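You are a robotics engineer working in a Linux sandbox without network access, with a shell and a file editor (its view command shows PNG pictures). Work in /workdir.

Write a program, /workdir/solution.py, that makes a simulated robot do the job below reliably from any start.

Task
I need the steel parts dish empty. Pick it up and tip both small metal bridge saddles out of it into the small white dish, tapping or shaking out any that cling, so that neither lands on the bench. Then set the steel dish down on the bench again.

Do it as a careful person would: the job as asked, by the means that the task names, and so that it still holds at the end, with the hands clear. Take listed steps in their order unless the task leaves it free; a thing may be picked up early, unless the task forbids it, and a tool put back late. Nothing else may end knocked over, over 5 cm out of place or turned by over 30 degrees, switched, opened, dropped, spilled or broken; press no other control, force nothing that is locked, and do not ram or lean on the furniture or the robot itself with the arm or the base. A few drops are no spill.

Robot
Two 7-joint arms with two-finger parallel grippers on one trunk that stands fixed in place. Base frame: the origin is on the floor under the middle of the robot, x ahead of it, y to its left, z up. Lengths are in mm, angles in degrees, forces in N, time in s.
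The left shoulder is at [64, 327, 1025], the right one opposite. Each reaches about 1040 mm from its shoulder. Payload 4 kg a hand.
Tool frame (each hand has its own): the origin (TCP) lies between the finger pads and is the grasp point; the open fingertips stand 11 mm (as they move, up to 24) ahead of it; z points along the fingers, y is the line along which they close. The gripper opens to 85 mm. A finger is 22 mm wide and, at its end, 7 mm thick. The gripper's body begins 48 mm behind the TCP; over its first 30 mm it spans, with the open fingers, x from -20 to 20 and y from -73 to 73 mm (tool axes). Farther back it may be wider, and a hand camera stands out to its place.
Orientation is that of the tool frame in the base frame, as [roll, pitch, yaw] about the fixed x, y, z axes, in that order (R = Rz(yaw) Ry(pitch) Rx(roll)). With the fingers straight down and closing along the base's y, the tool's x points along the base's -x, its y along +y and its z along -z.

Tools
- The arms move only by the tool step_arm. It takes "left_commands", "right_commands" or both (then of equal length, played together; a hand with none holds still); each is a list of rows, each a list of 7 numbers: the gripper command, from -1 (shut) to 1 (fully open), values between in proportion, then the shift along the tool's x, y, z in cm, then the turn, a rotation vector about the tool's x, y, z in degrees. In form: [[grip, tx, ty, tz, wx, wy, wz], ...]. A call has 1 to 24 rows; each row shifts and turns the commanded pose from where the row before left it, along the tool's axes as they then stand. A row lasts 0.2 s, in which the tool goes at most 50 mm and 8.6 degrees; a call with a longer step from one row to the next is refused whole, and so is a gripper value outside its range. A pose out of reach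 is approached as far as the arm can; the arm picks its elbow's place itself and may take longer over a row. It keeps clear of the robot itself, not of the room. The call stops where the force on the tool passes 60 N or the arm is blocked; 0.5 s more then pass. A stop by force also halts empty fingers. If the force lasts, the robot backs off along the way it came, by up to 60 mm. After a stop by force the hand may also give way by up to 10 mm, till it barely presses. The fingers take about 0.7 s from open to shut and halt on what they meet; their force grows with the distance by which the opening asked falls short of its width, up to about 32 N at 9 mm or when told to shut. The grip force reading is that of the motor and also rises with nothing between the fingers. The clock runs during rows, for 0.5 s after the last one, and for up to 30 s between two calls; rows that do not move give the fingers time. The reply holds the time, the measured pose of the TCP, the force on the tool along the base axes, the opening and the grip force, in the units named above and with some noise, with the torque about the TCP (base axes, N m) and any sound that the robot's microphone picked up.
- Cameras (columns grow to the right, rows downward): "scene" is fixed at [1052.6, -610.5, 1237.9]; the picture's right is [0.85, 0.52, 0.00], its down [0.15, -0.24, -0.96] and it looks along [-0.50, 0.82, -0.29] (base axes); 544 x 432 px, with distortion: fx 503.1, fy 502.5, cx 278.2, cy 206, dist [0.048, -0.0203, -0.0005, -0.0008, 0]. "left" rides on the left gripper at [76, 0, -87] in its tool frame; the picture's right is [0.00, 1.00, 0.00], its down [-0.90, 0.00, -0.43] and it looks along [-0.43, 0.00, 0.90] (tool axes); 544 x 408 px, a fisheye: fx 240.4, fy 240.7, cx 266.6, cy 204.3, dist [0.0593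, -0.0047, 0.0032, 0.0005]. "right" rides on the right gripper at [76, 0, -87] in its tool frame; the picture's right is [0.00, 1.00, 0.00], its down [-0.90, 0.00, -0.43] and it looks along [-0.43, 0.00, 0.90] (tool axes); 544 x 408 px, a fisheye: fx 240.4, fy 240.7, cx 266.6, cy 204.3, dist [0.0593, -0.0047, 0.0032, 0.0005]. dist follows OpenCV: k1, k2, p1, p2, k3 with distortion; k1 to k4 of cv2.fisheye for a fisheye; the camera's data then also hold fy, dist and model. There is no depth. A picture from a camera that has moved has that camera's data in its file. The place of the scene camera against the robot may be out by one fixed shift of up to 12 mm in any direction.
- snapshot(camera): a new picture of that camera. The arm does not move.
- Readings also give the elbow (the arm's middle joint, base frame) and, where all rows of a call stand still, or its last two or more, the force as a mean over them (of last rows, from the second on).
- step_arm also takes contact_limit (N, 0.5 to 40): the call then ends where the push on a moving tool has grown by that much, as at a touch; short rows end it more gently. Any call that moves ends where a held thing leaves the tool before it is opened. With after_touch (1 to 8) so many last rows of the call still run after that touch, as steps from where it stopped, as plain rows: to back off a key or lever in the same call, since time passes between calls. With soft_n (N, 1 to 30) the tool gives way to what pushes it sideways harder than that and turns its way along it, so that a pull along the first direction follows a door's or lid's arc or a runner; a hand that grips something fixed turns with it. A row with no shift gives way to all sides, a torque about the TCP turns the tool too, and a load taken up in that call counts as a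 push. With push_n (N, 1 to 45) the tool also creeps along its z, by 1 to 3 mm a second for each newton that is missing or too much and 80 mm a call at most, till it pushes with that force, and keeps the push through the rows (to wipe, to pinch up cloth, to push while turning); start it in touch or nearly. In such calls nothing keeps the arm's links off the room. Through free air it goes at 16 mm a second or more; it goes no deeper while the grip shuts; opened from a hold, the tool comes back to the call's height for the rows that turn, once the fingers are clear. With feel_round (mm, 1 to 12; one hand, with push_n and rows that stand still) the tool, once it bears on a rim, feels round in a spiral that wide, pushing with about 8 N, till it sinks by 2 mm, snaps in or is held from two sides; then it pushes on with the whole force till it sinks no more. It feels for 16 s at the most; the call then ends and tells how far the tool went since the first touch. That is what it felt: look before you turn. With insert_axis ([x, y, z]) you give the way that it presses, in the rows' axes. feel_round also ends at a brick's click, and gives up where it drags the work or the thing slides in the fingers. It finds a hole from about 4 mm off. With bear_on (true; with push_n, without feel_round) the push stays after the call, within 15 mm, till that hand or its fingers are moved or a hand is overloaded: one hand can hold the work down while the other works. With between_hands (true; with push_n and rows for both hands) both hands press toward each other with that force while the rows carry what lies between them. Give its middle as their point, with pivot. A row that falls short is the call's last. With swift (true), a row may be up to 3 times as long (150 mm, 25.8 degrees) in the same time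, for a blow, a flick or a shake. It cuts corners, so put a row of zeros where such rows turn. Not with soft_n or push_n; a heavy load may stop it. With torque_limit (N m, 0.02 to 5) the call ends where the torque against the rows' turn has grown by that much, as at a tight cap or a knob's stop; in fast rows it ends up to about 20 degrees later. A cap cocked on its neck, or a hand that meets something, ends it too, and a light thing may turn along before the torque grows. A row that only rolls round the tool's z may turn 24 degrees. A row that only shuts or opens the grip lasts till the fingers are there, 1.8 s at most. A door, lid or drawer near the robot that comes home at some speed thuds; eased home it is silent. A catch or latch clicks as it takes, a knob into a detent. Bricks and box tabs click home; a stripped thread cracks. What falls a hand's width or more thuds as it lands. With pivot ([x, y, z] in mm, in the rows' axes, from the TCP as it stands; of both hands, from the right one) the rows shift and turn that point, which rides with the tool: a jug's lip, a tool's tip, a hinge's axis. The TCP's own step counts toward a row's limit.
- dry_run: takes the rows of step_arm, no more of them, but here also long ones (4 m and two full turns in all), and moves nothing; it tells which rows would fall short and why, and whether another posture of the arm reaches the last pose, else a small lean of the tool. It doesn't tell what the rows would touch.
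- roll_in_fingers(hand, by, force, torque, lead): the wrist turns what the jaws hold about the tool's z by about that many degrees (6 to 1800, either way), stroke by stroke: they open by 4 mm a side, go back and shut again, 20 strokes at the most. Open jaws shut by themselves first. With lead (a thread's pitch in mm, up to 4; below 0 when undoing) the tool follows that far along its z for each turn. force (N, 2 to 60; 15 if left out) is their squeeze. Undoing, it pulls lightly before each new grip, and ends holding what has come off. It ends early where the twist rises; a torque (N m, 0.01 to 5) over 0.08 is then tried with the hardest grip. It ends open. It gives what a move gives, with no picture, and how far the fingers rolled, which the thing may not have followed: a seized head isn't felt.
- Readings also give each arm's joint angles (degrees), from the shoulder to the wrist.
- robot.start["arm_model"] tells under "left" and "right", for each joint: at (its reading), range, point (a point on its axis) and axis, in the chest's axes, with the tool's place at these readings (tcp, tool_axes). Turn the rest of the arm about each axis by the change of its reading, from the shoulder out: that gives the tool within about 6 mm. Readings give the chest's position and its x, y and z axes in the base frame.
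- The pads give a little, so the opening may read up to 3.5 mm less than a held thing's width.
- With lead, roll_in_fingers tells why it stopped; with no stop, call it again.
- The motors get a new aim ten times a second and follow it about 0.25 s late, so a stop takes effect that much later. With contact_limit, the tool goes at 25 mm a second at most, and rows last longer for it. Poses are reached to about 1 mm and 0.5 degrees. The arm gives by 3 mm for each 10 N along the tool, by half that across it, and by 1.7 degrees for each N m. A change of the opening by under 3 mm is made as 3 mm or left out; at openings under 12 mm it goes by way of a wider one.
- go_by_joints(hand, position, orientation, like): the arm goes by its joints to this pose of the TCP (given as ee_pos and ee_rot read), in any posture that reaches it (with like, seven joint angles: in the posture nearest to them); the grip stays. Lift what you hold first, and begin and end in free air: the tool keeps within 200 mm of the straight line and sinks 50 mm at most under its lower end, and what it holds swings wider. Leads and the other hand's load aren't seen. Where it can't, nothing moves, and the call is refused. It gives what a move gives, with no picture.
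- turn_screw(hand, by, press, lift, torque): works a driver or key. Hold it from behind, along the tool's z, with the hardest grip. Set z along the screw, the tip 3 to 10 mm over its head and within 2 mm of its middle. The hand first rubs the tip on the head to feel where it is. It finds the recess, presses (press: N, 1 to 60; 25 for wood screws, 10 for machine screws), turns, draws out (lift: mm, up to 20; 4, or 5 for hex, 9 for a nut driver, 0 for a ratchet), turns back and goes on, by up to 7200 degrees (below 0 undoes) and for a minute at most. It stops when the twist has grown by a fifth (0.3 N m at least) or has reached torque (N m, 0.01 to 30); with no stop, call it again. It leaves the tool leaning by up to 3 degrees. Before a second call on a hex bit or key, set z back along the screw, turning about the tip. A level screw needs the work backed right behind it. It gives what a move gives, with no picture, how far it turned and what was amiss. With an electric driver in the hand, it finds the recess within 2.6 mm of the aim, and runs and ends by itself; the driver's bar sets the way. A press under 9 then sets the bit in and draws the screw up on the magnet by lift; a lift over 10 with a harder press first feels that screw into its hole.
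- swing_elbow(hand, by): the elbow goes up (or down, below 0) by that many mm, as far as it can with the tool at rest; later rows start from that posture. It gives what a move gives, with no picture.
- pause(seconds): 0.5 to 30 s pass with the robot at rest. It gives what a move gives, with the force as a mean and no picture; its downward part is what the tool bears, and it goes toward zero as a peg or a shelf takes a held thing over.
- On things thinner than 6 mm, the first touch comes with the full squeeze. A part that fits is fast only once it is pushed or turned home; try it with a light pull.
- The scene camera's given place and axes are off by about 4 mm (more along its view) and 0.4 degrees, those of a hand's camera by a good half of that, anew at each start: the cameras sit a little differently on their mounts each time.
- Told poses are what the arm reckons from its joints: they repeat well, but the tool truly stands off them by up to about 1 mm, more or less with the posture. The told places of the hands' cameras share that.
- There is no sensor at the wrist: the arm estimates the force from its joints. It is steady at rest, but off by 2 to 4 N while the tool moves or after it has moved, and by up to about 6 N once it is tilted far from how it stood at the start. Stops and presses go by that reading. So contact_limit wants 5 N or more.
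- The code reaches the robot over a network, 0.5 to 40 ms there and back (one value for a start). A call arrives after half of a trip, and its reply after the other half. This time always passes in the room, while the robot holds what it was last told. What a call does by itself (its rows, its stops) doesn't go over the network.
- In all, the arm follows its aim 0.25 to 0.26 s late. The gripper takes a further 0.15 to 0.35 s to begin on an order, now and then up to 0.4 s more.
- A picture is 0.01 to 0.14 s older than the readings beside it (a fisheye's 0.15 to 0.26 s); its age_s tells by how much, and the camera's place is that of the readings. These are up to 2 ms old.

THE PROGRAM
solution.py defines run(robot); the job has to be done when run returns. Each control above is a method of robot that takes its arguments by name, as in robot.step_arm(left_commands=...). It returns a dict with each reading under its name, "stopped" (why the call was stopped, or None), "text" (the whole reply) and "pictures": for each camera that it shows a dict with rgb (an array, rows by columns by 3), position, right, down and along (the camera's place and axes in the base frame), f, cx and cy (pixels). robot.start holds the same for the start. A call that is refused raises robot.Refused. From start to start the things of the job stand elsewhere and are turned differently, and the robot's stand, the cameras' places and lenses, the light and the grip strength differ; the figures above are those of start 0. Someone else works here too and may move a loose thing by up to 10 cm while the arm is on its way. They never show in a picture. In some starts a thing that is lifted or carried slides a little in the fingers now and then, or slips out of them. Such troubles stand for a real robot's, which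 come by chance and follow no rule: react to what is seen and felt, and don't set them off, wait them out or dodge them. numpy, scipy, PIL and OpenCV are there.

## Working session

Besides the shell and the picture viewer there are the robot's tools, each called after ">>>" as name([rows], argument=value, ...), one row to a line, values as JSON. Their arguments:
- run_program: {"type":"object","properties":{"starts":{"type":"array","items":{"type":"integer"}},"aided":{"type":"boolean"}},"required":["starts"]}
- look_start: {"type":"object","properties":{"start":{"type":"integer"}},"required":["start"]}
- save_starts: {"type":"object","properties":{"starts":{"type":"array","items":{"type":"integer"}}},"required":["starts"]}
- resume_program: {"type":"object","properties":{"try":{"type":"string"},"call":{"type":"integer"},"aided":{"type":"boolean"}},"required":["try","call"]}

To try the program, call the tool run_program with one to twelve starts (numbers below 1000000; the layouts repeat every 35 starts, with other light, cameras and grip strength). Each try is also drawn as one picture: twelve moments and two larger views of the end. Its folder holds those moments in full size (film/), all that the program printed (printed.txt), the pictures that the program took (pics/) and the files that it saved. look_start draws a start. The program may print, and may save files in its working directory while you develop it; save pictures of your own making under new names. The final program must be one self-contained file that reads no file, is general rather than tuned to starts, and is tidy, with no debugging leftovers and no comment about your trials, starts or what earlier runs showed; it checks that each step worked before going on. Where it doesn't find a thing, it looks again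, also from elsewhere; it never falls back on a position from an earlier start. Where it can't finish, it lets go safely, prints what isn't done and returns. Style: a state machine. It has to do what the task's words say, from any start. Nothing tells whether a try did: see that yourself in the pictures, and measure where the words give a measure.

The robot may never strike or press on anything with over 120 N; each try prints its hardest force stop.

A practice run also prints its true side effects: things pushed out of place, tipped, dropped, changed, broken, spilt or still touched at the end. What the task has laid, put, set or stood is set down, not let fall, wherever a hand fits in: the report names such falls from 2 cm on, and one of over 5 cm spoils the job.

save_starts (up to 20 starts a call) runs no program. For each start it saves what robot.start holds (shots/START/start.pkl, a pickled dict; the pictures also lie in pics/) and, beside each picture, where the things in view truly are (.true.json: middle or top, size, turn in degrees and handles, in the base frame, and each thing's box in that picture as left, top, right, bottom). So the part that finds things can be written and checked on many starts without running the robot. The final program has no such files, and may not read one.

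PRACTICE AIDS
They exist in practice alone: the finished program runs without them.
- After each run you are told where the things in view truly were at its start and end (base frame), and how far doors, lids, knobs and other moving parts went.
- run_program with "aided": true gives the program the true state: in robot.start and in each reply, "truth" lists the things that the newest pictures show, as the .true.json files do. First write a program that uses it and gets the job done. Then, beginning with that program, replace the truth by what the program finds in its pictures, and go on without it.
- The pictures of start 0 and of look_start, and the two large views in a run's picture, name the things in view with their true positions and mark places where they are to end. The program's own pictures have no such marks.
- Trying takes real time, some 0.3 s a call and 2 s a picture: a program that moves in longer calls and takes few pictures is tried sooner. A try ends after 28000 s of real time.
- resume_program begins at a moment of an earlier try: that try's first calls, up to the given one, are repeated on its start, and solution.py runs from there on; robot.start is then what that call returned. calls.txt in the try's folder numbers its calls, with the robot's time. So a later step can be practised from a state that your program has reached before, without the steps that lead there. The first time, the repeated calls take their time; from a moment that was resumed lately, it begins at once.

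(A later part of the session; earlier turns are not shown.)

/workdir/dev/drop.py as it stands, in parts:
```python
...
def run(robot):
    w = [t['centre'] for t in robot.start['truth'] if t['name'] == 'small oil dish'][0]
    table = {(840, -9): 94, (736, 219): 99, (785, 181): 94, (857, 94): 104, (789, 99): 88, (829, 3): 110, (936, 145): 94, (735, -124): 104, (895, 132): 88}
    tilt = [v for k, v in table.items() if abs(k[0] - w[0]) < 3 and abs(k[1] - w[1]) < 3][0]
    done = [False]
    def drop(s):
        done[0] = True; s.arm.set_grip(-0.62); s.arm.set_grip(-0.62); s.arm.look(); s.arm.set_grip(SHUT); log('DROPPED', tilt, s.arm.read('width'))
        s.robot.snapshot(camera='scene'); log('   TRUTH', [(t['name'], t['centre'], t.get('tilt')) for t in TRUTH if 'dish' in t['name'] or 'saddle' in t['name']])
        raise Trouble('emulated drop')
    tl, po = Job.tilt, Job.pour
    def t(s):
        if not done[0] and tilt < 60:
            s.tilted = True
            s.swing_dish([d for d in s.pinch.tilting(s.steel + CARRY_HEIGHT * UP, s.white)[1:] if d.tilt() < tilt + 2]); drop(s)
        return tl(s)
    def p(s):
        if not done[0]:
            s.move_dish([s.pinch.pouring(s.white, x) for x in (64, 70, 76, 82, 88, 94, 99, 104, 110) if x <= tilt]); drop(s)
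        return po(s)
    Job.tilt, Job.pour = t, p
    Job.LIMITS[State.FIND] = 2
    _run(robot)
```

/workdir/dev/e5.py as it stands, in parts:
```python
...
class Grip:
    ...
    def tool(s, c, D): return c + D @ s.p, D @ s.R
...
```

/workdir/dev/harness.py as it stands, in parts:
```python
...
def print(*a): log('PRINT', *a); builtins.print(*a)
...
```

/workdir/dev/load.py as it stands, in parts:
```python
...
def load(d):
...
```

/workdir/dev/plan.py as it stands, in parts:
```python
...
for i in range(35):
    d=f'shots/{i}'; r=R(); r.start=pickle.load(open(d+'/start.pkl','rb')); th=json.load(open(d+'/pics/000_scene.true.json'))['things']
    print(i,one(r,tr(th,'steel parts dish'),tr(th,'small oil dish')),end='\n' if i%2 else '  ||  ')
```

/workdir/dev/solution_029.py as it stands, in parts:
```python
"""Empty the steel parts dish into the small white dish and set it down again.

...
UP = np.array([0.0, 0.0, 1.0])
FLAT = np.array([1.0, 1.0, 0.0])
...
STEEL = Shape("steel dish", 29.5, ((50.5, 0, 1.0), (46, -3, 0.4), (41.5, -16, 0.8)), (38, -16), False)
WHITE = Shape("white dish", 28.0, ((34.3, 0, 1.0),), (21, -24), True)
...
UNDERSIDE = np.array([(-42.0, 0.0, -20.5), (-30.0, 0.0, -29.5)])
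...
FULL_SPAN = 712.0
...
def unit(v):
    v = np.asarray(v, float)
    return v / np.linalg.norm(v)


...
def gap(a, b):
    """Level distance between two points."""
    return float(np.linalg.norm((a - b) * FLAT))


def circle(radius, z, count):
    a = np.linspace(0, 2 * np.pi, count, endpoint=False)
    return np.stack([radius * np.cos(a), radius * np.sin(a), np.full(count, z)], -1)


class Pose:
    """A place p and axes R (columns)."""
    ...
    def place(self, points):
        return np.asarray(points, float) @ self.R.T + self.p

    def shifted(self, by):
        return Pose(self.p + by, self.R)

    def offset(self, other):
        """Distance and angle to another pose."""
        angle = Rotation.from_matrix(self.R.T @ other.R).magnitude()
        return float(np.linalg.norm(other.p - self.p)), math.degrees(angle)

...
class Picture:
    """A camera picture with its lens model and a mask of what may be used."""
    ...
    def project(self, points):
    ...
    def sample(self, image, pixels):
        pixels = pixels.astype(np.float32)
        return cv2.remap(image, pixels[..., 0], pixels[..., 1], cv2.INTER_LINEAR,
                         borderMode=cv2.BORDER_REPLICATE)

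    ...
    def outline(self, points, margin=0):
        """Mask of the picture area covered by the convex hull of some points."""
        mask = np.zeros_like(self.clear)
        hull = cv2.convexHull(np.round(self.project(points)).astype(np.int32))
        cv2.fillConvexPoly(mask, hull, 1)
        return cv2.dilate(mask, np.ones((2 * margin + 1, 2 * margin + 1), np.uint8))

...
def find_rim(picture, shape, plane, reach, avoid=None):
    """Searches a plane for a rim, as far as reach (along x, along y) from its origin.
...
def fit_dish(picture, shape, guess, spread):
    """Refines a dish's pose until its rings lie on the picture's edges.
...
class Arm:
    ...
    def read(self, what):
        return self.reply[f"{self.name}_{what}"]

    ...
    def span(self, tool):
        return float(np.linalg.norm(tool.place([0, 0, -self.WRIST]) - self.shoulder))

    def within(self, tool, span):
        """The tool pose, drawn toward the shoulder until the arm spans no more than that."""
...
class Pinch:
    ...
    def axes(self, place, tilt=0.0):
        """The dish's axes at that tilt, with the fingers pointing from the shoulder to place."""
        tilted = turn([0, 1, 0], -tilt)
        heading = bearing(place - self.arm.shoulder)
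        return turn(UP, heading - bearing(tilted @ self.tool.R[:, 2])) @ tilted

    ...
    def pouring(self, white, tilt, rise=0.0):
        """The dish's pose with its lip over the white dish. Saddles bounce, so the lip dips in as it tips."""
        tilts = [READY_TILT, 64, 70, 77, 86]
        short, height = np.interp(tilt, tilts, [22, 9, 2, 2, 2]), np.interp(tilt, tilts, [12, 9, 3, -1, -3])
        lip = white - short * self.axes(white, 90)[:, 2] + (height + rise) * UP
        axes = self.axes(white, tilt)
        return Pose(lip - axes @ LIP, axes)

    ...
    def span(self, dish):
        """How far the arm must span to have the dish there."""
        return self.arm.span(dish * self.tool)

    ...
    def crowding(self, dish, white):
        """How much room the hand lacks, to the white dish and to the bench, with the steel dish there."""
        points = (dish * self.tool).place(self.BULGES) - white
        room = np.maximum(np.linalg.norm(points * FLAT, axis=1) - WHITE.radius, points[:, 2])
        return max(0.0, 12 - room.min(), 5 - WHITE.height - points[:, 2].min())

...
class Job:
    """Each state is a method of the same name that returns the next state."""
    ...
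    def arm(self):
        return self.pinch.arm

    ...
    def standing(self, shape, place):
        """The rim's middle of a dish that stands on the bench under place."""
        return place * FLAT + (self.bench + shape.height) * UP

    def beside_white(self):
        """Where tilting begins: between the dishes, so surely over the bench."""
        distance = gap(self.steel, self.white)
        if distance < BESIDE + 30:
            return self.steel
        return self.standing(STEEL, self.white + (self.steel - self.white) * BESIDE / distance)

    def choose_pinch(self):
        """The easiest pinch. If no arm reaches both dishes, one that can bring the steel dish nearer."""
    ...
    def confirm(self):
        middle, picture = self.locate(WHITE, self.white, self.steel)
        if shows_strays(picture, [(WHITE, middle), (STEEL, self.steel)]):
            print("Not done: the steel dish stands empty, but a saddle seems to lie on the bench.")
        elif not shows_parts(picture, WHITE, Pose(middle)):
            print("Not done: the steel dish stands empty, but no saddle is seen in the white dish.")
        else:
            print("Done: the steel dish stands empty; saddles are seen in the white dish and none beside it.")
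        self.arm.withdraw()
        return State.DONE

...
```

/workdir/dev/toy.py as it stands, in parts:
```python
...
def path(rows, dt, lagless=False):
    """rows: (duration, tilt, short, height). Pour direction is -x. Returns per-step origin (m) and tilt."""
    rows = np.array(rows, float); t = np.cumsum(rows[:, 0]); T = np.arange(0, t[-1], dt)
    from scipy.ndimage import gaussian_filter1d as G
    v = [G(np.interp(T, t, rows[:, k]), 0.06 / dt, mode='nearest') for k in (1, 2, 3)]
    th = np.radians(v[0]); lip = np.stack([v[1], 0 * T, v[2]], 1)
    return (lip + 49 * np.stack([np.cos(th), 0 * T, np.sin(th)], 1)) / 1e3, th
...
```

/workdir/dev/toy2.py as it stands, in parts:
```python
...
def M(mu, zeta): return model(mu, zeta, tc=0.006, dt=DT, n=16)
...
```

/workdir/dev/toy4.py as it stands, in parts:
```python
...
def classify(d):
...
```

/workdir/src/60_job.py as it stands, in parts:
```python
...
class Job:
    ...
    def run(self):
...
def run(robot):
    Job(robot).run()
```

View /workdir/dev/v.png

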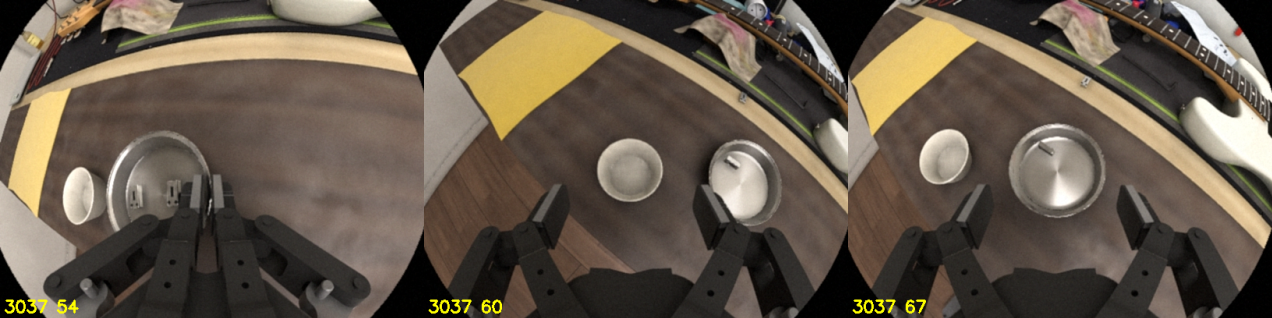

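```bash
cd /workdir && cat dev/toy2.py dev/toy3.py dev/toy4.py; nproc; cat runs/*start2044/printed.txt | head; ls -d runs/*2044* runs/*2040*; cat dev/slides.py | head -30
```

```text
import sys; sys.path.insert(0, 'dev')
from toy import *
from multiprocessing import Pool
import pickle, functools
DT = 0.001
@functools.lru_cache(None)
def M(mu, zeta): return model(mu, zeta, tc=0.006, dt=DT, n=16)
@functools.lru_cache(None)
def pool(mu, phi):
    m = M(mu, 0.15); rng = np.random.default_rng(1); out = []
    while len(out) < 25:
        d, _ = run(m, [(0, 0, 70, 17), (0.2, 0, 70, 17), (1.8, 60, 22, 12), (0.1, 60, 22, 12)], rng, phi + rng.uniform(-8, 8), err=(0, 0, 0))
        if min(d.qpos[16], d.qpos[23]) > 0.01: out.append(d.qpos.copy())
    return out
def pour(m, q0, P, th, rng, err, drop=None):
    d = mujoco.MjData(m); d.qpos[:] = q0
    P = P + rng.normal(0, 1, 3) * err / 1e3; shift = P[0] - q0[:3]
    d.qpos[14:17] += shift; d.qpos[21:24] += shift
    d.qpos[10:14] = Rot.from_euler('z', rng.uniform(0, 6.3)).as_quat()[[3, 0, 1, 2]]
    yaw = Rot.from_rotvec([0, th[0], 0]) * Rot.from_quat(q0[[4, 5, 6, 3]])
    quat = (Rot.from_rotvec(np.outer(-th[::5], [0, 1, 0])) * yaw).as_quat()[:, [3, 0, 1, 2]]
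    qq = np.hstack([P[::5], quat]); vv = np.hstack([np.gradient(P, DT, axis=0)[::5], np.outer(-np.gradient(th, DT)[::5], yaw.inv().apply([0, 1, 0]))])
    m.dof_armature[:6] = 100; calm = 0; peak = [-99, -99]; down = [False, False]
    for k in range(len(qq) + 120 if drop is None else int(drop / DT / 5)):
        i = min(k, len(qq) - 1); d.qpos[:7] = qq[i]; d.qvel[:6] = vv[i]; mujoco.mj_step(m, d, 5)
        for s in (0, 1):
            z = d.qpos[16 + 7 * s]; down[s] |= z < -0.012
            if down[s]: peak[s] = max(peak[s], z * 1e3)
        if drop is None and all(down):
            calm += 1
            if calm > 70: break
    if drop is not None: m.dof_armature[:6] = 0; mujoco.mj_step(m, d, 1200)
    return d, max(peak)
def rows_for(short, height, tilts=(66, 72, 77, 81, 85, 89, 93, 97, 103, 110), dur=0.2):
    f = lambda t: (t, np.interp(t, *short), np.interp(t, *height))
    return [(0, *f(60)), (0.15, *f(60))] + [(dur, *f(t)) for t in tilts] + [(0.2, *f(tilts[-1]))]
def job(a):
    name, rows, phi, n = a; P, th = path(rows, DT); rng = np.random.default_rng(5); bad = 0; peaks = []; stay = 0; where = []
    for i in range(n):
        mu = (0.25, 0.4, 0.55)[i % 3]; m = M(mu, (0.04, 0.08)[i // 3 % 2]); q = pool(mu, phi)
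        d, pk = pour(m, q[rng.integers(len(q))], P, th, rng, (1.5, 1.5, 1.0)); peaks.append(pk)
        for k, ok in zip((14, 21), inside(d)):
            if not ok:
                if d.qpos[k + 2] > 0.002 and np.hypot(*d.qpos[k:k + 2]) < 0.03: stay += 1
                else: bad += 1; where.append(math.degrees(math.atan2(abs(d.qpos[k + 1]), -d.qpos[k])))
    return f'{name:28s} phi {phi} out {100*bad/n:5.1f}% (far/side/near {np.histogram(where, [0,50,130,181])[0]}) stay {stay} peak50/90/98 {np.percentile(peaks, [50, 90, 98]).round()}'
def go(jobs):
    with Pool(2) as p:
        for r in p.imap(job, jobs): print(r, flush=True)
if __name__ == '__main__':
    go([(f'short {s} h {h}', rows_for(([60, 76], [22, s]), ([60, 80], [12, h])), phi, 240) for phi in (15, 60) for s, h in ((8, 5), (0, 5), (16, 5), (-8, 5), (8, 0), (0, 0), (8, -4))])
from toy2 import *
def mk(s, h, tilts=(60, 66, 72, 77, 81, 85, 89, 93, 97, 103, 110), dur=0.2):
    rows = [(0, 60, 22, 12), (0.15, 60, 22, 12)]
    return rows + [(dur, t, np.interp(t, [60, 68], [(22 + s) / 2 - 3, s]), np.interp(t, [60, 66, 78], [8, max(3, h + 3), h])) for t in tilts] + [(0.2, tilts[-1], s, h)]
J = []
for phi in (15, 60):
    for s, h in ((0, -3), (-5, -2), (-10, 0), (-14, 1)): J.append((f'short {s} h {h}', mk(s, h), phi, 400))
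    J.append(('short -5 h -2 fast', mk(-5, -2, (60, 66, 74, 82, 90, 98, 106, 114)), phi, 400))
    J.append(('short -5 h -2 swift', mk(-5, -2, (60, 66, 72, 92, 112, 125)), phi, 400))
    J.append(('short -5 h -2 slow', mk(-5, -2, (60, 66, 70, 73, 75, 77, 79, 81, 83, 85, 87, 90, 93, 96, 99, 103, 110)), phi, 400))
go(J)
from toy2 import *
from collections import Counter
def mk(s, h, end=110):
    tilts = [t for t in (60, 66, 72, 77, 81, 85, 89, 93, 97, 103, 110) if t <= end]
    rows = [(0, 60, 22, 12), (0.15, 60, 22, 12)]
    return rows + [(0.2, t, np.interp(t, [60, 68], [(22 + s) / 2 - 3, s]), np.interp(t, [60, 66, 78], [8, max(3, h + 3), h])) for t in tilts] + [(0.4, tilts[-1], s, h)]
OLD = rows_for(([60, 76], [22, 8]), ([60, 80], [12, 5])) + [(0.2, 110, 8, 5)]
def classify(d):
    Rs, Rw = (Rot.from_quat(d.qpos[[k + 1, k + 2, k + 3, k]]) for k in (3, 10))
    ts, tw = (math.degrees(math.acos(np.clip(R.as_matrix()[2, 2], -1, 1))) for R in (Rs, Rw))
    if tw > 15 or np.hypot(*d.qpos[7:9]) > 0.05: return 'WHITE'
    for k, ok in zip((14, 21), inside(d)):
        q = Rs.inv().apply(d.qpos[k:k + 3] - d.qpos[:3])
        if not ok and not (np.hypot(*q[:2]) < 0.046 and -0.017 < q[2] < 0.003): return 'SPILL'
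    if ts > 120: return 'OVER'
    if ts > 62: return 'edge'
    if ts < 4 and d.qpos[2] < 0.006: return 'bench'
    return 'top' if ts < 15 and d.qpos[2] > 0.02 else 'lean'
def djob(a):
    name, rows, n = a; P, th = path(rows, DT); rng = np.random.default_rng(5); bins = {}
    for i in range(n):
        mu = (0.25, 0.4, 0.55)[i % 3]; m = M(mu, 0.25); q = pool(mu, 15); t = rng.uniform(0.02, len(P) * DT - 0.01)
        d, pk = pour(m, q[rng.integers(len(q))], P, th, rng, (1.5, 1.5, 1.0), drop=t)
        bins.setdefault(int(np.searchsorted([61, 75, 90, 102], math.degrees(th[int(t / DT)]))), Counter())[classify(d)] += 1
    return name + ''.join(f'\n   {("60", "61-75", "75-90", "90-102", "102+")[b]:7s}{dict(bins[b])}' for b in sorted(bins))
if __name__ == '__main__':
    with Pool(2) as p:
        for r in p.imap(djob, [('old', OLD, 300), ('0,-3', mk(0, -3), 300), ('-4,-3', mk(-4, -3), 300), ('4,-2', mk(4, -2), 300)]): print(r)
2
The steel dish has slid in the fingers; setting it down for a new grip.
Trouble in POUR: stopped in row 12 (left hand): the held thing left the tool; the commanded pose is now the measured one
The steel dish fell while tipped; a saddle may have been thrown out of sight.
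Trouble in CHECK: the steel dish is not seen standing where it was
Trouble in RESCUE: the left arm fell short
Trouble in CHECK: the steel dish is not seen standing where it was
Trouble in RESCUE: the left arm fell short
Trouble in CHECK: the steel dish is not seen standing where it was
Trouble in RESCUE: the left arm fell short
Trouble in CHECK: the steel dish is not seen standing where it was
runs/022_start2040
runs/023_start2044
runs/026_start2044
import glob,re,sys
for d in sorted(sum((glob.glob(a) for a in sys.argv[1:]),[])):
    out=[];st=''
    for l in open(d+'/log.txt'):
        m=re.match(r'([A-Z_]+) t ([\d.]+)',l)
        if m:
            st=m[1]
            if st=='GRASP': out.append('|')
        m=re.match(r'   hold \[.*?, .*?, (.*?)\] (\d+) w ([\d.]+) slide ([-\d.]+)',l)
        if m: out.append(f"{st[0].lower()}{round(float(m[4]))}")
        if l.startswith('PRINT Trouble') and ('left the' in l): 
            r=re.search(r'row (\d+)',l); out.append('DROP-'+st+(r[1] if r else ''))
    s=' '.join(out)
    if re.search(r'[a-z]([4-9]|\d\d)|DROP',s): print(d[5:],s)
    else: print(d[5:],'-',end='; ')
```

```bash
cd /workdir && cat > dev/toy5.py <<'E'
import sys; sys.path.insert(0,'dev')
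from toy4 import *
UND = np.array([(0,0),(7,-20.5),(19,-29.5)])
def low(t): a=math.radians(t); return (UND[:,0]*math.sin(a)+UND[:,1]*math.cos(a)).min()
def A():
    rows=[]
    for u in np.linspace(0,1,10):
        way=np.interp(u,[.3,1],[0,1]); t=np.interp(u,[.06,1],[0,60])
        rows.append((0.2,t,71+way*(22-71),np.interp(u,[0,.25],[-13,12+low(60)])-low(t)))
    return rows
def B(c=4, short=46, top=60):
    rows=[(0.2,0,71,16.5)]
    for t in np.linspace(0,top,6)[1:]: rows.append((0.2,t,np.interp(t,[0,top],[71,short]),-28+c-low(t)))
    rows+=[(0.2,(top+60)/2,short-2,-5),(0.2,60,short-6,11),(0.2,60,22,12)]
    return rows
def E(h=8):
    rows=[(0.2,0,71,16.5)]
    for t in np.linspace(0,60,8)[1:]: rows.append((0.2,t,np.interp(t,[0,40,60],[60,40,32]),h))
    return rows+[(0.2,60,22,12)]
def C():
    rows=[(0.2,0,71,16.5),(0.2,0,66,33),(0.2,0,40,34),(0.2,0,10,34)]
    for t in np.linspace(0,60,7)[1:]: rows.append((0.2,t,np.interp(t,[0,60],[6,22]),np.interp(t,[0,60],[5,8])-low(t)))
    return rows
def tj(a):
    name, rows, n, zeta = a; rows=[(0,*rows[0][1:])]+rows+[(0.7,*rows[-1][1:])]
    rng=np.random.default_rng(3); T=np.cumsum([r[0] for r in rows]); bins={}; tot=Counter()
    for i in range(n):
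        m=M((0.25,0.4,0.55)[i%3],zeta); k=1+i%(len(rows)-2); t=rng.uniform(T[k],T[k+1])
        d,_=run(m,rows,rng,rng.uniform(0,40),drop=t,settle=1.0); c=classify(d); bins.setdefault(k,Counter())[c]+=1; tot[c]+=1
    return f'{name} zeta {zeta} {dict(tot)}'+''.join(f'\n   {np.round(rows[k+1][1:]).tolist()} {dict(bins[k])}' for k in sorted(bins))
if __name__=='__main__':
    with Pool(2) as p:
        for r in p.imap(tj,[(n,f,300,z) for z in (0.08,0.25) for n,f in (('A',A()),('B',B()),('E',E()),('C',C()))]): print(r,flush=True)
E
time python3 dev/toy5.py
```

```text
A zeta 0.08 {'bench': 171, 'SPILL': 127, 'lean': 2}
   [3.0, 71.0, 25.0] {'bench': 30}
   [10.0, 71.0, 31.0] {'bench': 30}
   [17.0, 69.0, 30.0] {'bench': 30}
   [25.0, 61.0, 27.0] {'SPILL': 8, 'bench': 22}
   [32.0, 53.0, 23.0] {'SPILL': 14, 'bench': 16}
   [39.0, 45.0, 19.0] {'SPILL': 21, 'bench': 9}
   [46.0, 38.0, 17.0] {'SPILL': 15, 'bench': 15}
   [53.0, 30.0, 15.0] {'SPILL': 18, 'bench': 11, 'lean': 1}
   [60.0, 22.0, 12.0] {'SPILL': 27, 'bench': 3}
   [60.0, 22.0, 12.0] {'SPILL': 24, 'bench': 5, 'lean': 1}
B zeta 0.08 {'bench': 185, 'SPILL': 114, 'lean': 1}
   [12.0, 66.0, 1.0] {'bench': 34}
   [24.0, 61.0, -5.0] {'bench': 33, 'SPILL': 1}
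   [36.0, 56.0, -11.0] {'bench': 34}
   [48.0, 51.0, -15.0] {'bench': 31, 'SPILL': 2}
   [60.0, 46.0, -20.0] {'bench': 25, 'SPILL': 8}
   [60.0, 44.0, -5.0] {'SPILL': 23, 'bench': 10}
   [60, 40, 11] {'SPILL': 24, 'bench': 9}
   [60, 22, 12] {'SPILL': 26, 'bench': 6, 'lean': 1}
   [60, 22, 12] {'SPILL': 30, 'bench': 3}
E zeta 0.08 {'bench': 187, 'SPILL': 113}
   [9.0, 56.0, 8.0] {'bench': 34}
   [17.0, 51.0, 8.0] {'bench': 34}
   [26.0, 47.0, 8.0] {'bench': 33, 'SPILL': 1}
   [34.0, 43.0, 8.0] {'SPILL': 9, 'bench': 24}
   [43.0, 39.0, 8.0] {'bench': 23, 'SPILL': 10}
   [51.0, 35.0, 8.0] {'SPILL': 20, 'bench': 13}
   [60.0, 32.0, 8.0] {'bench': 14, 'SPILL': 19}
   [60, 22, 12] {'SPILL': 22, 'bench': 11}
   [60, 22, 12] {'SPILL': 32, 'bench': 1}
C zeta 0.08 {'bench': 109, 'lean': 68, 'SPILL': 123}
   [0, 66, 33] {'bench': 30}
   [0, 40, 34] {'bench': 26, 'SPILL': 4}
   [0, 10, 34] {'lean': 15, 'bench': 6, 'SPILL': 9}
   [10.0, 9.0, 31.0] {'lean': 23, 'bench': 1, 'SPILL': 6}
   [20.0, 11.0, 27.0] {'lean': 18, 'bench': 2, 'SPILL': 10}
   [30.0, 14.0, 23.0] {'SPILL': 13, 'bench': 7, 'lean': 10}
   [40.0, 17.0, 18.0] {'bench': 19, 'SPILL': 10, 'lean': 1}
   [50.0, 19.0, 15.0] {'SPILL': 23, 'bench': 7}
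   [60.0, 22.0, 12.0] {'SPILL': 27, 'bench': 3}
   [60.0, 22.0, 12.0] {'SPILL': 21, 'bench': 8, 'lean': 1}
A zeta 0.25 {'bench': 289, 'SPILL': 11}
   [3.0, 71.0, 25.0] {'bench': 30}
   [10.0, 71.0, 31.0] {'bench': 30}
   [17.0, 69.0, 30.0] {'bench': 30}
   [25.0, 61.0, 27.0] {'bench': 30}
   [32.0, 53.0, 23.0] {'bench': 30}
   [39.0, 45.0, 19.0] {'bench': 30}
   [46.0, 38.0, 17.0] {'bench': 29, 'SPILL': 1}
   [53.0, 30.0, 15.0] {'bench': 27, 'SPILL': 3}
   [60.0, 22.0, 12.0] {'bench': 28, 'SPILL': 2}
   [60.0, 22.0, 12.0] {'bench': 25, 'SPILL': 5}
B zeta 0.25 {'bench': 282, 'SPILL': 18}
   [12.0, 66.0, 1.0] {'bench': 34}
   [24.0, 61.0, -5.0] {'bench': 34}
   [36.0, 56.0, -11.0] {'bench': 34}
   [48.0, 51.0, -15.0] {'bench': 33}
   [60.0, 46.0, -20.0] {'bench': 32, 'SPILL': 1}
   [60.0, 44.0, -5.0] {'bench': 31, 'SPILL': 2}
   [60, 40, 11] {'bench': 28, 'SPILL': 5}
   [60, 22, 12] {'bench': 28, 'SPILL': 5}
   [60, 22, 12] {'bench': 28, 'SPILL': 5}
E zeta 0.25 {'bench': 291, 'SPILL': 9}
   [9.0, 56.0, 8.0] {'bench': 34}
   [17.0, 51.0, 8.0] {'bench': 34}
   [26.0, 47.0, 8.0] {'bench': 34}
   [34.0, 43.0, 8.0] {'bench': 33}
   [43.0, 39.0, 8.0] {'bench': 33}
   [51.0, 35.0, 8.0] {'bench': 32, 'SPILL': 1}
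   [60.0, 32.0, 8.0] {'bench': 30, 'SPILL': 3}
   [60, 22, 12] {'bench': 31, 'SPILL': 2}
   [60, 22, 12] {'bench': 30, 'SPILL': 3}
C zeta 0.25 {'bench': 178, 'lean': 108, 'SPILL': 14}
   [0, 66, 33] {'bench': 30}
   [0, 40, 34] {'bench': 30}
   [0, 10, 34] {'lean': 24, 'bench': 6}
   [10.0, 9.0, 31.0] {'lean': 30}
   [20.0, 11.0, 27.0] {'lean': 29, 'SPILL': 1}
   [30.0, 14.0, 23.0] {'bench': 6, 'lean': 24}
   [40.0, 17.0, 18.0] {'bench': 28, 'lean': 1, 'SPILL': 1}
   [50.0, 19.0, 15.0] {'bench': 27, 'SPILL': 3}
   [60.0, 22.0, 12.0] {'bench': 24, 'SPILL': 6}
   [60.0, 22.0, 12.0] {'SPILL': 3, 'bench': 27}WARNING: Nan, Inf or huge value in QACC at DOF 15. The simulation is unstable. Time = 2.4370.

WARNING: Nan, Inf or huge value in QACC at DOF 15. The simulation is unstable. Time = 2.8720.

WARNING: Nan, Inf or huge value in QACC at DOF 15. The simulation is unstable. Time = 2.3290.


real	1m40.300s
user	3m11.485s
sys	0m0.062s
```

```bash
cd /workdir && cat > dev/toy6.py <<'E'
import sys; sys.path.insert(0,'dev')
from toy5 import *
def lowtilt(c, top=60, short=46):
    return [(0.2,0,71,16.5)]+[(0.2,t,np.interp(t,[0,top],[71,short]),-28+c-low(t)) for t in np.linspace(0,top,9)[1:]]
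PO=[(0.2,64,9,9),(0.2,70,2,3),(0.2,76,2,-.5),(0.2,82,2,-2),(0.2,88,2,-3),(0.2,94,2,-3),(0.2,99,2,-3),(0.2,104,2,-3),(0.2,110,2,-3)]
V={
 'now': (A()+[(0.2,60,22,12)]+PO, 2),
 'low': (lowtilt(6)+[(0.2,60,44,11),(0.2,62,12,10)]+PO[1:], 2),
 'low-over': (lowtilt(6)+[(0.2,60,44,11),(0.2,62,5,10),(0.2,68,-10,3),(0.2,75,-6,0),(0.2,82,0,-2)]+PO[4:], 8),
}
def tj2(a):
    name,k,n,zeta=a; rows=V[name][0]; rows=[(0,*rows[0][1:])]+rows+[(0.7,*rows[-1][1:])]
    rng=np.random.default_rng(k); T=np.cumsum([r[0] for r in rows]); c=Counter()
    for i in range(n):
        m=M((0.25,0.4,0.55)[i%3],zeta); d,_=run(m,rows,rng,rng.uniform(0,40),drop=rng.uniform(T[k],T[k+1]),settle=1.0); c[classify(d)]+=1
    return f'{name:9s}{np.round(rows[k+1][1:]).astype(int).tolist()} {dict(c)}'
if __name__=='__main__':
    with Pool(2) as p:
        for r in p.imap(tj2,[(n,k,36,0.1) for n,(rows,first) in V.items() for k in range(first,len(rows)-2)]): print(r,flush=True)
E
time python3 dev/toy6.py 2>&1 | grep -v -e WARNING -e '^$'; rm -f MUJOCO_LOG.TXT
```

```text
now      [10, 71, 31] {'bench': 36}
now      [17, 69, 30] {'bench': 36}
now      [25, 61, 27] {'bench': 31, 'SPILL': 5}
now      [32, 53, 23] {'bench': 17, 'SPILL': 19}
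now      [39, 45, 19] {'bench': 21, 'SPILL': 15}
now      [46, 38, 17] {'bench': 20, 'SPILL': 16}
now      [53, 30, 15] {'bench': 20, 'SPILL': 16}
now      [60, 22, 12] {'bench': 18, 'SPILL': 18}
now      [60, 22, 12] {'SPILL': 31, 'bench': 5}
now      [64, 9, 9] {'SPILL': 26, 'bench': 8, 'lean': 2}
now      [70, 2, 3] {'SPILL': 34, 'lean': 2}
now      [76, 2, 0] {'SPILL': 33, 'top': 2, 'lean': 1}
now      [82, 2, -2] {'SPILL': 30, 'top': 1, 'lean': 5}
now      [88, 2, -3] {'lean': 13, 'SPILL': 22, 'bench': 1}
now      [94, 2, -3] {'lean': 29, 'SPILL': 7}
now      [99, 2, -3] {'lean': 35, 'SPILL': 1}
low      [15, 65, 2] {'bench': 36}
low      [22, 62, -2] {'bench': 36}
low      [30, 58, -6] {'bench': 36}
low      [38, 55, -10] {'bench': 36}
low      [45, 52, -12] {'bench': 36}
low      [52, 49, -15] {'bench': 36}
low      [60, 46, -18] {'bench': 32, 'SPILL': 4}
low      [60, 44, 11] {'bench': 19, 'SPILL': 17}
low      [62, 12, 10] {'bench': 9, 'SPILL': 23, 'lean': 4}
low      [70, 2, 3] {'SPILL': 34, 'lean': 1, 'bench': 1}
low      [76, 2, 0] {'lean': 3, 'SPILL': 33}
low      [82, 2, -2] {'lean': 6, 'SPILL': 27, 'top': 3}
low      [88, 2, -3] {'SPILL': 25, 'lean': 10, 'OVER': 1}
low      [94, 2, -3] {'lean': 28, 'SPILL': 6, 'OVER': 1, 'bench': 1}
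low      [99, 2, -3] {'lean': 36}
low-over [60, 46, -18] {'bench': 32, 'SPILL': 4}
low-over [60, 44, 11] {'bench': 17, 'SPILL': 19}
low-over [62, 5, 10] {'SPILL': 29, 'lean': 2, 'bench': 5}
low-over [68, -10, 3] {'top': 5, 'SPILL': 26, 'lean': 5}
low-over [75, -6, 0] {'SPILL': 33, 'lean': 3}
low-over [82, 0, -2] {'lean': 4, 'SPILL': 32}
low-over [88, 2, -3] {'SPILL': 20, 'lean': 16}
low-over [94, 2, -3] {'lean': 26, 'SPILL': 10}
low-over [99, 2, -3] {'lean': 33, 'bench': 1, 'SPILL': 2}
real	1m33.805s
user	3m3.523s
sys	0m0.113s
```

```bash
cd /workdir && cat > dev/whites.py <<'E'
import sys,glob,json,cv2,numpy as np,pickle,importlib.util
spec=importlib.util.spec_from_file_location('S','dev/solution_029.py'); S=importlib.util.module_from_spec(spec); sys.modules['S']=S; spec.loader.exec_module(S)
out=[]
for d in sorted(glob.glob('runs/0[123]*_start[23][0-9][0-9][0-9]')+glob.glob('runs/02[4-8]_start*')):
    t=open(d+'/printed.txt').read()
    if 'stands empty' not in t or any(o[0]==d for o in out): continue
    f=sorted(glob.glob(d+'/pics/*.png'))[-1]; j=json.load(open(f[:-4]+'.json')); j['rgb']=cv2.imread(f)[:,:,::-1].copy()
    p=S.Picture(j); ray=p.axes[2]; near=p.origin+ray*(878-p.origin[2])/ray[2]
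    m,s=S.find_rim(p,S.WHITE,S.Pose(near),(90,90))
    pose,sup=S.fit_dish(p,S.WHITE,S.Pose(m),(2.5,2.5,4,0,0))
    out.append((d,j,pose.p,sup))
pickle.dump(out,open('dev/whites.pkl','wb'))
tiles=[]
for d,j,m,sup in out:
    p=S.Picture(j); u,v=np.round(p.project(m-[0,0,16])).astype(int)
    im=cv2.getRectSubPix(j['rgb'][:,:,::-1].copy(),(76,76),(float(u),float(v))); im=cv2.resize(im,(114,114),interpolation=cv2.INTER_CUBIC)
    cv2.putText(im,d[5:8]+' '+d.split('start')[1],(1,10),0,0.36,(0,255,255),1); tiles.append(im)
while len(tiles)%12: tiles.append(np.zeros_like(tiles[0]))
cv2.imwrite('dev/v.png',np.vstack([np.hstack(tiles[i:i+12]) for i in range(0,len(tiles),12)])); print(len(out))
E
python3 dev/whites.py
```

```text
79
```

View /workdir/dev/v.png

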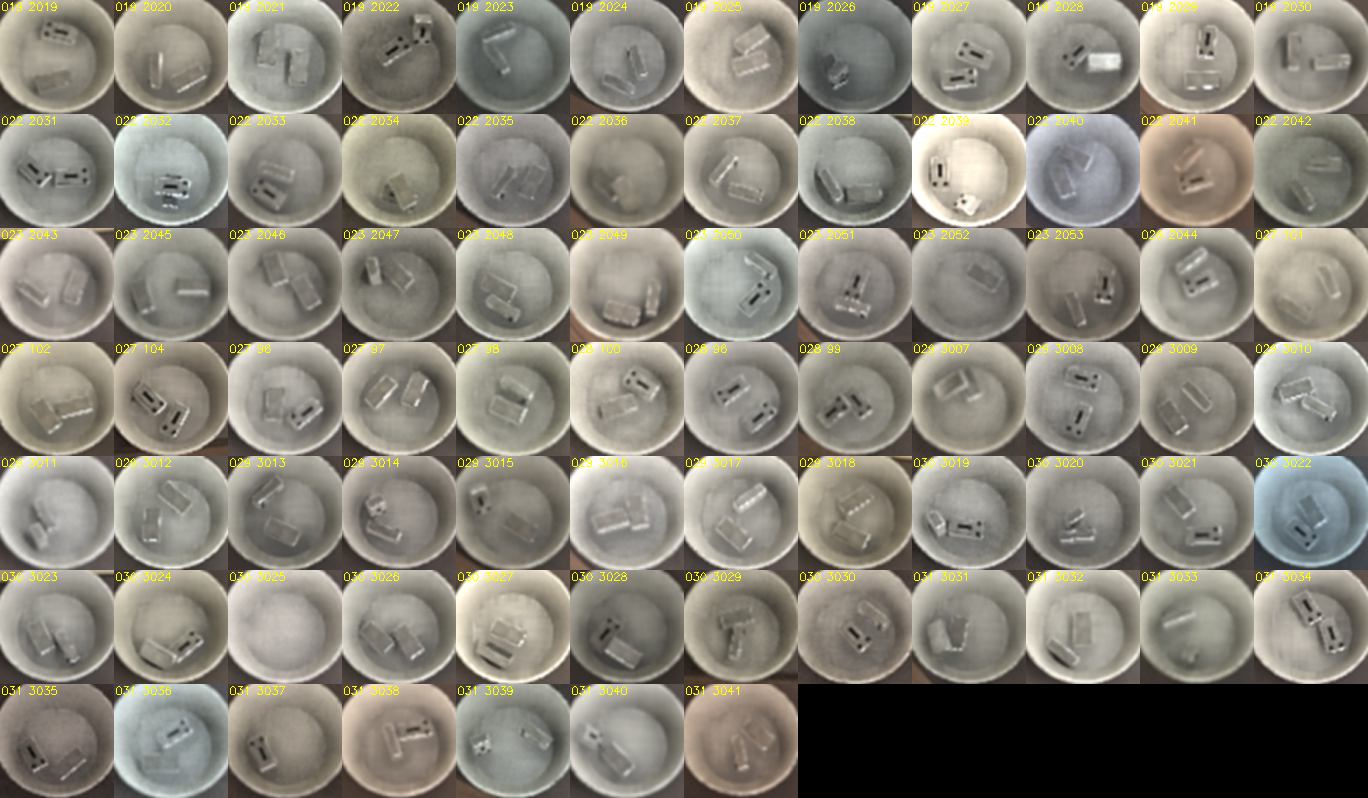

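```bash
cd /workdir && cp -r src dev/src_v029 && cat > dev/lowplan.py <<'E'
import sys,glob,pickle,json,numpy as np,importlib.util,types
spec=importlib.util.spec_from_file_location('S','dev/solution_029.py'); S=importlib.util.module_from_spec(spec); sys.modules['S']=S; spec.loader.exec_module(S)
from S import *
seen=set()
for d in sorted(glob.glob('shots/*'),key=lambda d:int(d[6:])):
    st=pickle.load(open(d+'/start.pkl','rb')); T=json.load(open(glob.glob(d+'/pics/*scene.true.json')[0]))
    T=T if isinstance(T,list) else T['things']
    g=lambda n:[np.array(t.get('centre',t.get('middle')),float) for t in T if t['name']==n]
    if not g('small oil dish') or int(d[6:])%35 in seen: continue
    seen.add(int(d[6:])%35)
    j=Job(types.SimpleNamespace(start=st)); j.steel=j.standing(STEEL,g('steel parts dish')[0]); j.white=j.standing(WHITE,g('small oil dish')[0]); j.choose_pinch(); p=j.pinch
    m=j.beside_white(); spans=[]; sh=[]; crowd=[]
    for t in np.linspace(0,60,7):
        dish=Pose(m,p.axes(m,t)); dish=dish.shifted((858-dish.place(UNDERSIDE)[:,2].min())*UP); tool=dish*p.tool; w=p.arm.within(tool,FULL_SPAN)
        spans.append(round(p.span(dish))); sh.append(gap(m+w.p-tool.p,j.white)); crowd.append(p.crowding(dish,j.white))
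    facing=unit(p.axes(j.white,35)[:,0]*FLAT)@unit((j.steel-j.white)*FLAT)
    print(d[6:],p.arm.name[0],p.side,p.lean,'ho' if j.handing_over else '','face %.1f'%facing,'spans',spans[::2],'mingap',round(min(sh)),'crowd',round(max(crowd)),'travel',round(gap((dish*p.tool).p,(p.pouring(j.white,64)*p.tool).p)),'turn',round(Pose(m,p.axes(m)).offset(dish)[1]))
E
python3 dev/lowplan.py
```

```text
0 l 1 40  face 1.0 spans [599, 640, 639, 598] mingap 120 crowd 0 travel 102 turn 83
1 l 1 40  face 1.0 spans [587, 629, 627, 586] mingap 120 crowd 0 travel 101 turn 83
2 r 1 40  face 1.0 spans [607, 648, 646, 605] mingap 120 crowd 0 travel 102 turn 83
3 r 1 40  face 0.8 spans [595, 636, 635, 594] mingap 120 crowd 0 travel 112 turn 83
4 l 1 40  face 1.0 spans [618, 659, 657, 616] mingap 120 crowd 0 travel 94 turn 83
5 r 1 40  face 1.0 spans [557, 598, 597, 556] mingap 120 crowd 0 travel 97 turn 83
6 r 1 40  face 0.9 spans [525, 567, 565, 524] mingap 120 crowd 0 travel 105 turn 83
7 l 1 45  face 0.9 spans [654, 687, 687, 655] mingap 120 crowd 0 travel 103 turn 78
8 l 1 45  face 0.9 spans [648, 681, 681, 649] mingap 120 crowd 0 travel 104 turn 78
9 l 1 40  face 1.0 spans [644, 685, 683, 642] mingap 120 crowd 0 travel 102 turn 83
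10 r 1 40  face 0.9 spans [564, 606, 604, 563] mingap 120 crowd 0 travel 105 turn 83
11 r 1 40  face 0.9 spans [631, 672, 671, 630] mingap 120 crowd 0 travel 107 turn 83
12 l 1 45  face 1.0 spans [594, 628, 628, 596] mingap 120 crowd 0 travel 93 turn 78
13 l 1 40  face 0.9 spans [604, 645, 643, 602] mingap 120 crowd 0 travel 105 turn 83
14 l 1 55  face 1.0 spans [605, 626, 628, 610] mingap 120 crowd 0 travel 93 turn 70
15 r 1 55  face 0.8 spans [610, 632, 634, 615] mingap 120 crowd 0 travel 109 turn 70
16 l 1 40  face 1.0 spans [554, 595, 594, 553] mingap 120 crowd 0 travel 100 turn 83
17 l 1 40  face 1.0 spans [603, 644, 643, 602] mingap 120 crowd 0 travel 101 turn 83
18 r 1 40  face 0.7 spans [584, 625, 623, 582] mingap 120 crowd 0 travel 118 turn 83
19 l 1 40  face 1.0 spans [494, 536, 535, 493] mingap 120 crowd 0 travel 94 turn 83
20 r 1 40  face 0.8 spans [613, 654, 652, 611] mingap 120 crowd 0 travel 113 turn 83
21 r 1 40  face 0.9 spans [554, 596, 594, 553] mingap 120 crowd 0 travel 109 turn 83
22 l 1 40  face 1.0 spans [591, 633, 631, 590] mingap 120 crowd 0 travel 95 turn 83
23 r 1 40  face 0.6 spans [567, 608, 607, 566] mingap 120 crowd 0 travel 121 turn 83
24 l 1 45  face 1.0 spans [628, 662, 662, 630] mingap 120 crowd 0 travel 95 turn 78
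25 r 1 40  face 0.8 spans [580, 621, 620, 579] mingap 141 crowd 0 travel 133 turn 83
26 l 1 45  face 1.0 spans [656, 690, 690, 658] mingap 120 crowd 0 travel 99 turn 78
27 r 1 40  face 0.7 spans [591, 632, 630, 589] mingap 120 crowd 0 travel 117 turn 83
28 r 1 45  face 0.7 spans [596, 630, 630, 598] mingap 120 crowd 0 travel 115 turn 78
29 r 1 40  face 0.7 spans [574, 615, 614, 573] mingap 118 crowd 0 travel 90 turn 83
30 l 1 40  face 1.0 spans [640, 681, 679, 638] mingap 120 crowd 0 travel 101 turn 83
31 r 1 40  face 0.6 spans [542, 584, 582, 541] mingap 120 crowd 0 travel 120 turn 83
32 r 1 40  face 0.9 spans [594, 636, 634, 593] mingap 120 crowd 0 travel 110 turn 83
33 r 1 40  face 0.5 spans [545, 586, 585, 544] mingap 140 crowd 0 travel 144 turn 83
34 r 1 40  face 0.9 spans [642, 683, 681, 640] mingap 120 crowd 0 travel 107 turn 83
```

```bash
cd /workdir && cat > dev/count.py <<'E'
import sys,pickle,cv2,numpy as np,importlib.util
spec=importlib.util.spec_from_file_location('S','dev/solution_029.py'); S=importlib.util.module_from_spec(spec); sys.modules['S']=S; spec.loader.exec_module(S)
from S import *
D=pickle.load(open('dev/whites.pkl','rb'))
def detail(p):
    disc=cv2.getStructuringElement(cv2.MORPH_ELLIPSE,(7,7))
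    c,o=(cv2.morphologyEx(p.tone,h,disc) for h in (cv2.MORPH_CLOSE,cv2.MORPH_OPEN)); return c-o
def count(p,m,thr,L,W):
    x,y=np.mgrid[-30:31,-30:31]; grid=m+np.stack([x,y,0*x-20],-1)
    inner=p.outline(m+circle(0.8*WHITE.radius,0,36))&p.outline(m+circle(27,-20,36))&p.clear
    px=p.project(grid); marks=(p.sample(detail(p)*inner,px)>thr).astype(np.float32)
    a,b=np.mgrid[-20:21,-20:21]
    best=max(cv2.filter2D(marks,-1,((abs(a*c+b*s)<L/2)&(abs(b*c-a*s)<W/2)).astype(np.float32),borderType=cv2.BORDER_CONSTANT).max() for c,s,_ in circle(1,0,24)[:12])
    return marks,int(marks.sum()),int(round(marks.sum()-best))
P=[(d,Picture(j),m) for d,j,m,s in D]
for thr in (0.05,0.06,0.08):
  for L,W in ((26,16),(28,18)):
    R=[(d[-4:],)+count(p,m,thr,L,W)[1:] for d,p,m in P]
    print(thr,L,W,'singles',[r for r in R if r[0] in('2052','3037','3025')],'lowest',sorted(r[2] for r in R if r[0] not in('2052','3037','3025'))[:20])
tiles=[cv2.resize((255*count(p,m,0.06,26,16)[0]).astype(np.uint8)[::-1,::-1],(92,92),interpolation=0) for d,p,m in P]
for t in tiles: t[0]=t[:,0]=90
while len(tiles)%12: tiles.append(0*tiles[0])
cv2.imwrite('dev/v.png',np.vstack([np.hstack(tiles[i:i+12]) for i in range(0,len(tiles),12)]))
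E
python3 dev/count.py
```

```text
0.05 26 16 singles [('2052', 396, 198), ('3025', 203, 100), ('3037', 562, 239)] lowest [202, 214, 226, 227, 229, 233, 237, 239, 269, 277, 281, 281, 284, 294, 296, 299, 299, 305, 308, 315]
0.05 28 18 singles [('2052', 396, 172), ('3025', 203, 91), ('3037', 562, 210)] lowest [187, 200, 208, 209, 211, 217, 223, 232, 237, 255, 257, 259, 263, 268, 268, 269, 269, 276, 280, 287]
0.06 26 16 singles [('2052', 298, 124), ('3025', 141, 55), ('3037', 484, 182)] lowest [156, 156, 156, 164, 169, 183, 183, 186, 197, 203, 206, 210, 214, 221, 224, 225, 229, 231, 231, 232]
0.06 28 18 singles [('2052', 298, 108), ('3025', 141, 51), ('3037', 484, 163)] lowest [145, 147, 152, 153, 154, 161, 168, 180, 181, 185, 185, 193, 193, 195, 195, 200, 206, 213, 213, 213]
0.08 26 16 singles [('2052', 157, 31), ('3025', 55, 5), ('3037', 357, 89)] lowest [67, 72, 80, 80, 97, 100, 103, 104, 105, 113, 118, 121, 123, 124, 124, 125, 129, 135, 141, 142]
0.08 28 18 singles [('2052', 157, 22), ('3025', 55, 5), ('3037', 357, 81)] lowest [67, 69, 72, 72, 87, 87, 93, 96, 97, 97, 102, 106, 109, 112, 114, 117, 117, 117, 121, 122]
```

View /workdir/dev/v.png

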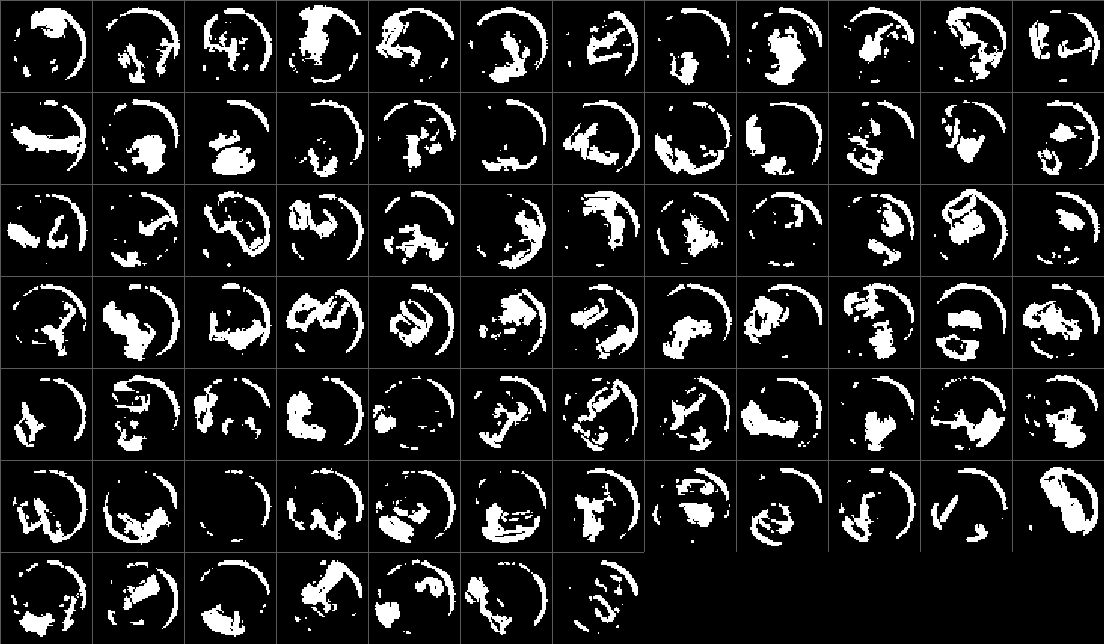

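```bash
cd /workdir && sed -i 's/circle(0.8\*WHITE.radius,0,36))&p.outline(m+circle(27,-20,36))/circle(0.72*WHITE.radius,0,36))\&p.outline(m+circle(26,-20,36))/; s/for thr in (0.05,0.06,0.08)/for thr in (0.04,0.05,0.06)/; s/count(p,m,0.06,26,16)/count(p,m,0.05,26,16)/' dev/count.py && python3 dev/count.py
```

```text
0.04 26 16 singles [('2052', 431, 207), ('3025', 208, 110), ('3037', 565, 243)] lowest [173, 217, 221, 222, 238, 240, 270, 277, 280, 289, 302, 308, 317, 322, 325, 328, 328, 329, 335, 339]
0.04 28 18 singles [('2052', 431, 184), ('3025', 208, 103), ('3037', 565, 212)] lowest [152, 200, 202, 213, 216, 224, 233, 237, 244, 264, 271, 276, 286, 289, 295, 296, 297, 298, 305, 305]
0.05 26 16 singles [('2052', 323, 132), ('3025', 145, 60), ('3037', 487, 180)] lowest [115, 157, 166, 175, 178, 183, 192, 192, 194, 198, 205, 207, 234, 243, 245, 249, 251, 253, 254, 254]
0.05 28 18 singles [('2052', 323, 111), ('3025', 145, 56), ('3037', 487, 157)] lowest [108, 140, 154, 156, 159, 164, 173, 177, 185, 186, 188, 192, 208, 210, 210, 215, 219, 222, 225, 227]
0.06 26 16 singles [('2052', 246, 81), ('3025', 104, 33), ('3037', 422, 136)] lowest [91, 103, 116, 125, 138, 142, 143, 144, 147, 148, 151, 155, 171, 172, 177, 178, 182, 183, 184, 185]
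0.06 28 18 singles [('2052', 246, 70), ('3025', 104, 30), ('3037', 422, 123)] lowest [87, 94, 110, 112, 117, 122, 129, 134, 136, 139, 145, 154, 155, 156, 157, 157, 158, 159, 160, 160]
```

View /workdir/dev/v.png

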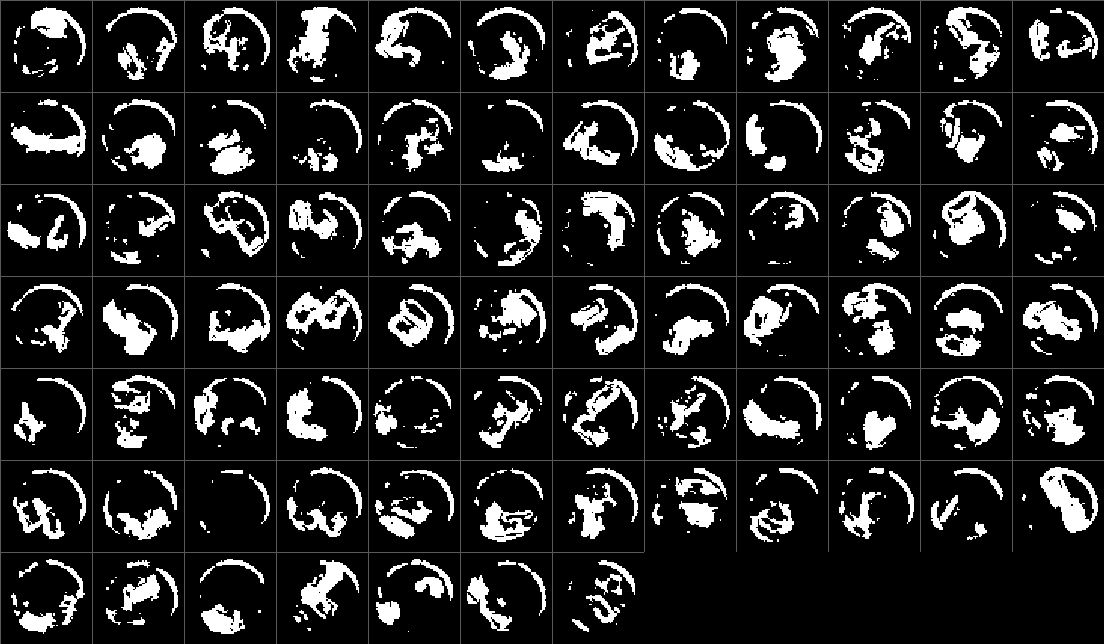

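```bash
cd /workdir && cat > dev/c2.py <<'E'
exec(open('dev/count.py').read().split('for thr')[0])
T=[]
for d,p,m in [x for x in P if x[0][-4:] in('3025','3037','3036')]:
    j=[e[1] for e in D if e[0]==d][0]; im=j['rgb'][:,:,::-1].copy(); u,v=np.round(p.project(m)).astype(int)
    for c,col in ((circle(34.3,0,60),(0,0,255)),(circle(26,-20,60),(0,255,0))):
        for q in np.round(p.project(m+c)).astype(int): im[q[1],q[0]]=col
    dt=cv2.cvtColor(np.clip(detail(p)*2000,0,255).astype(np.uint8),cv2.COLOR_GRAY2BGR); print(m,p.origin,p.fisheye)
    T.append(np.vstack([cv2.resize(a[v-55:v+55,u-55:u+55],None,fx=2.5,fy=2.5,interpolation=0) for a in (im,dt)]))
cv2.imwrite('dev/v.png',np.hstack(T))
E
python3 dev/c2.py
```

```text
[940.31697146 177.7943062  880.00150269] [ 885.3  180.4 1060.7] True
[934.88656191 144.43114722 880.62292191] [ 882.5  148.6 1061.4] True
[736.41071064 221.2412817  879.51451484] [ 698.   183.  1060.2] True
```

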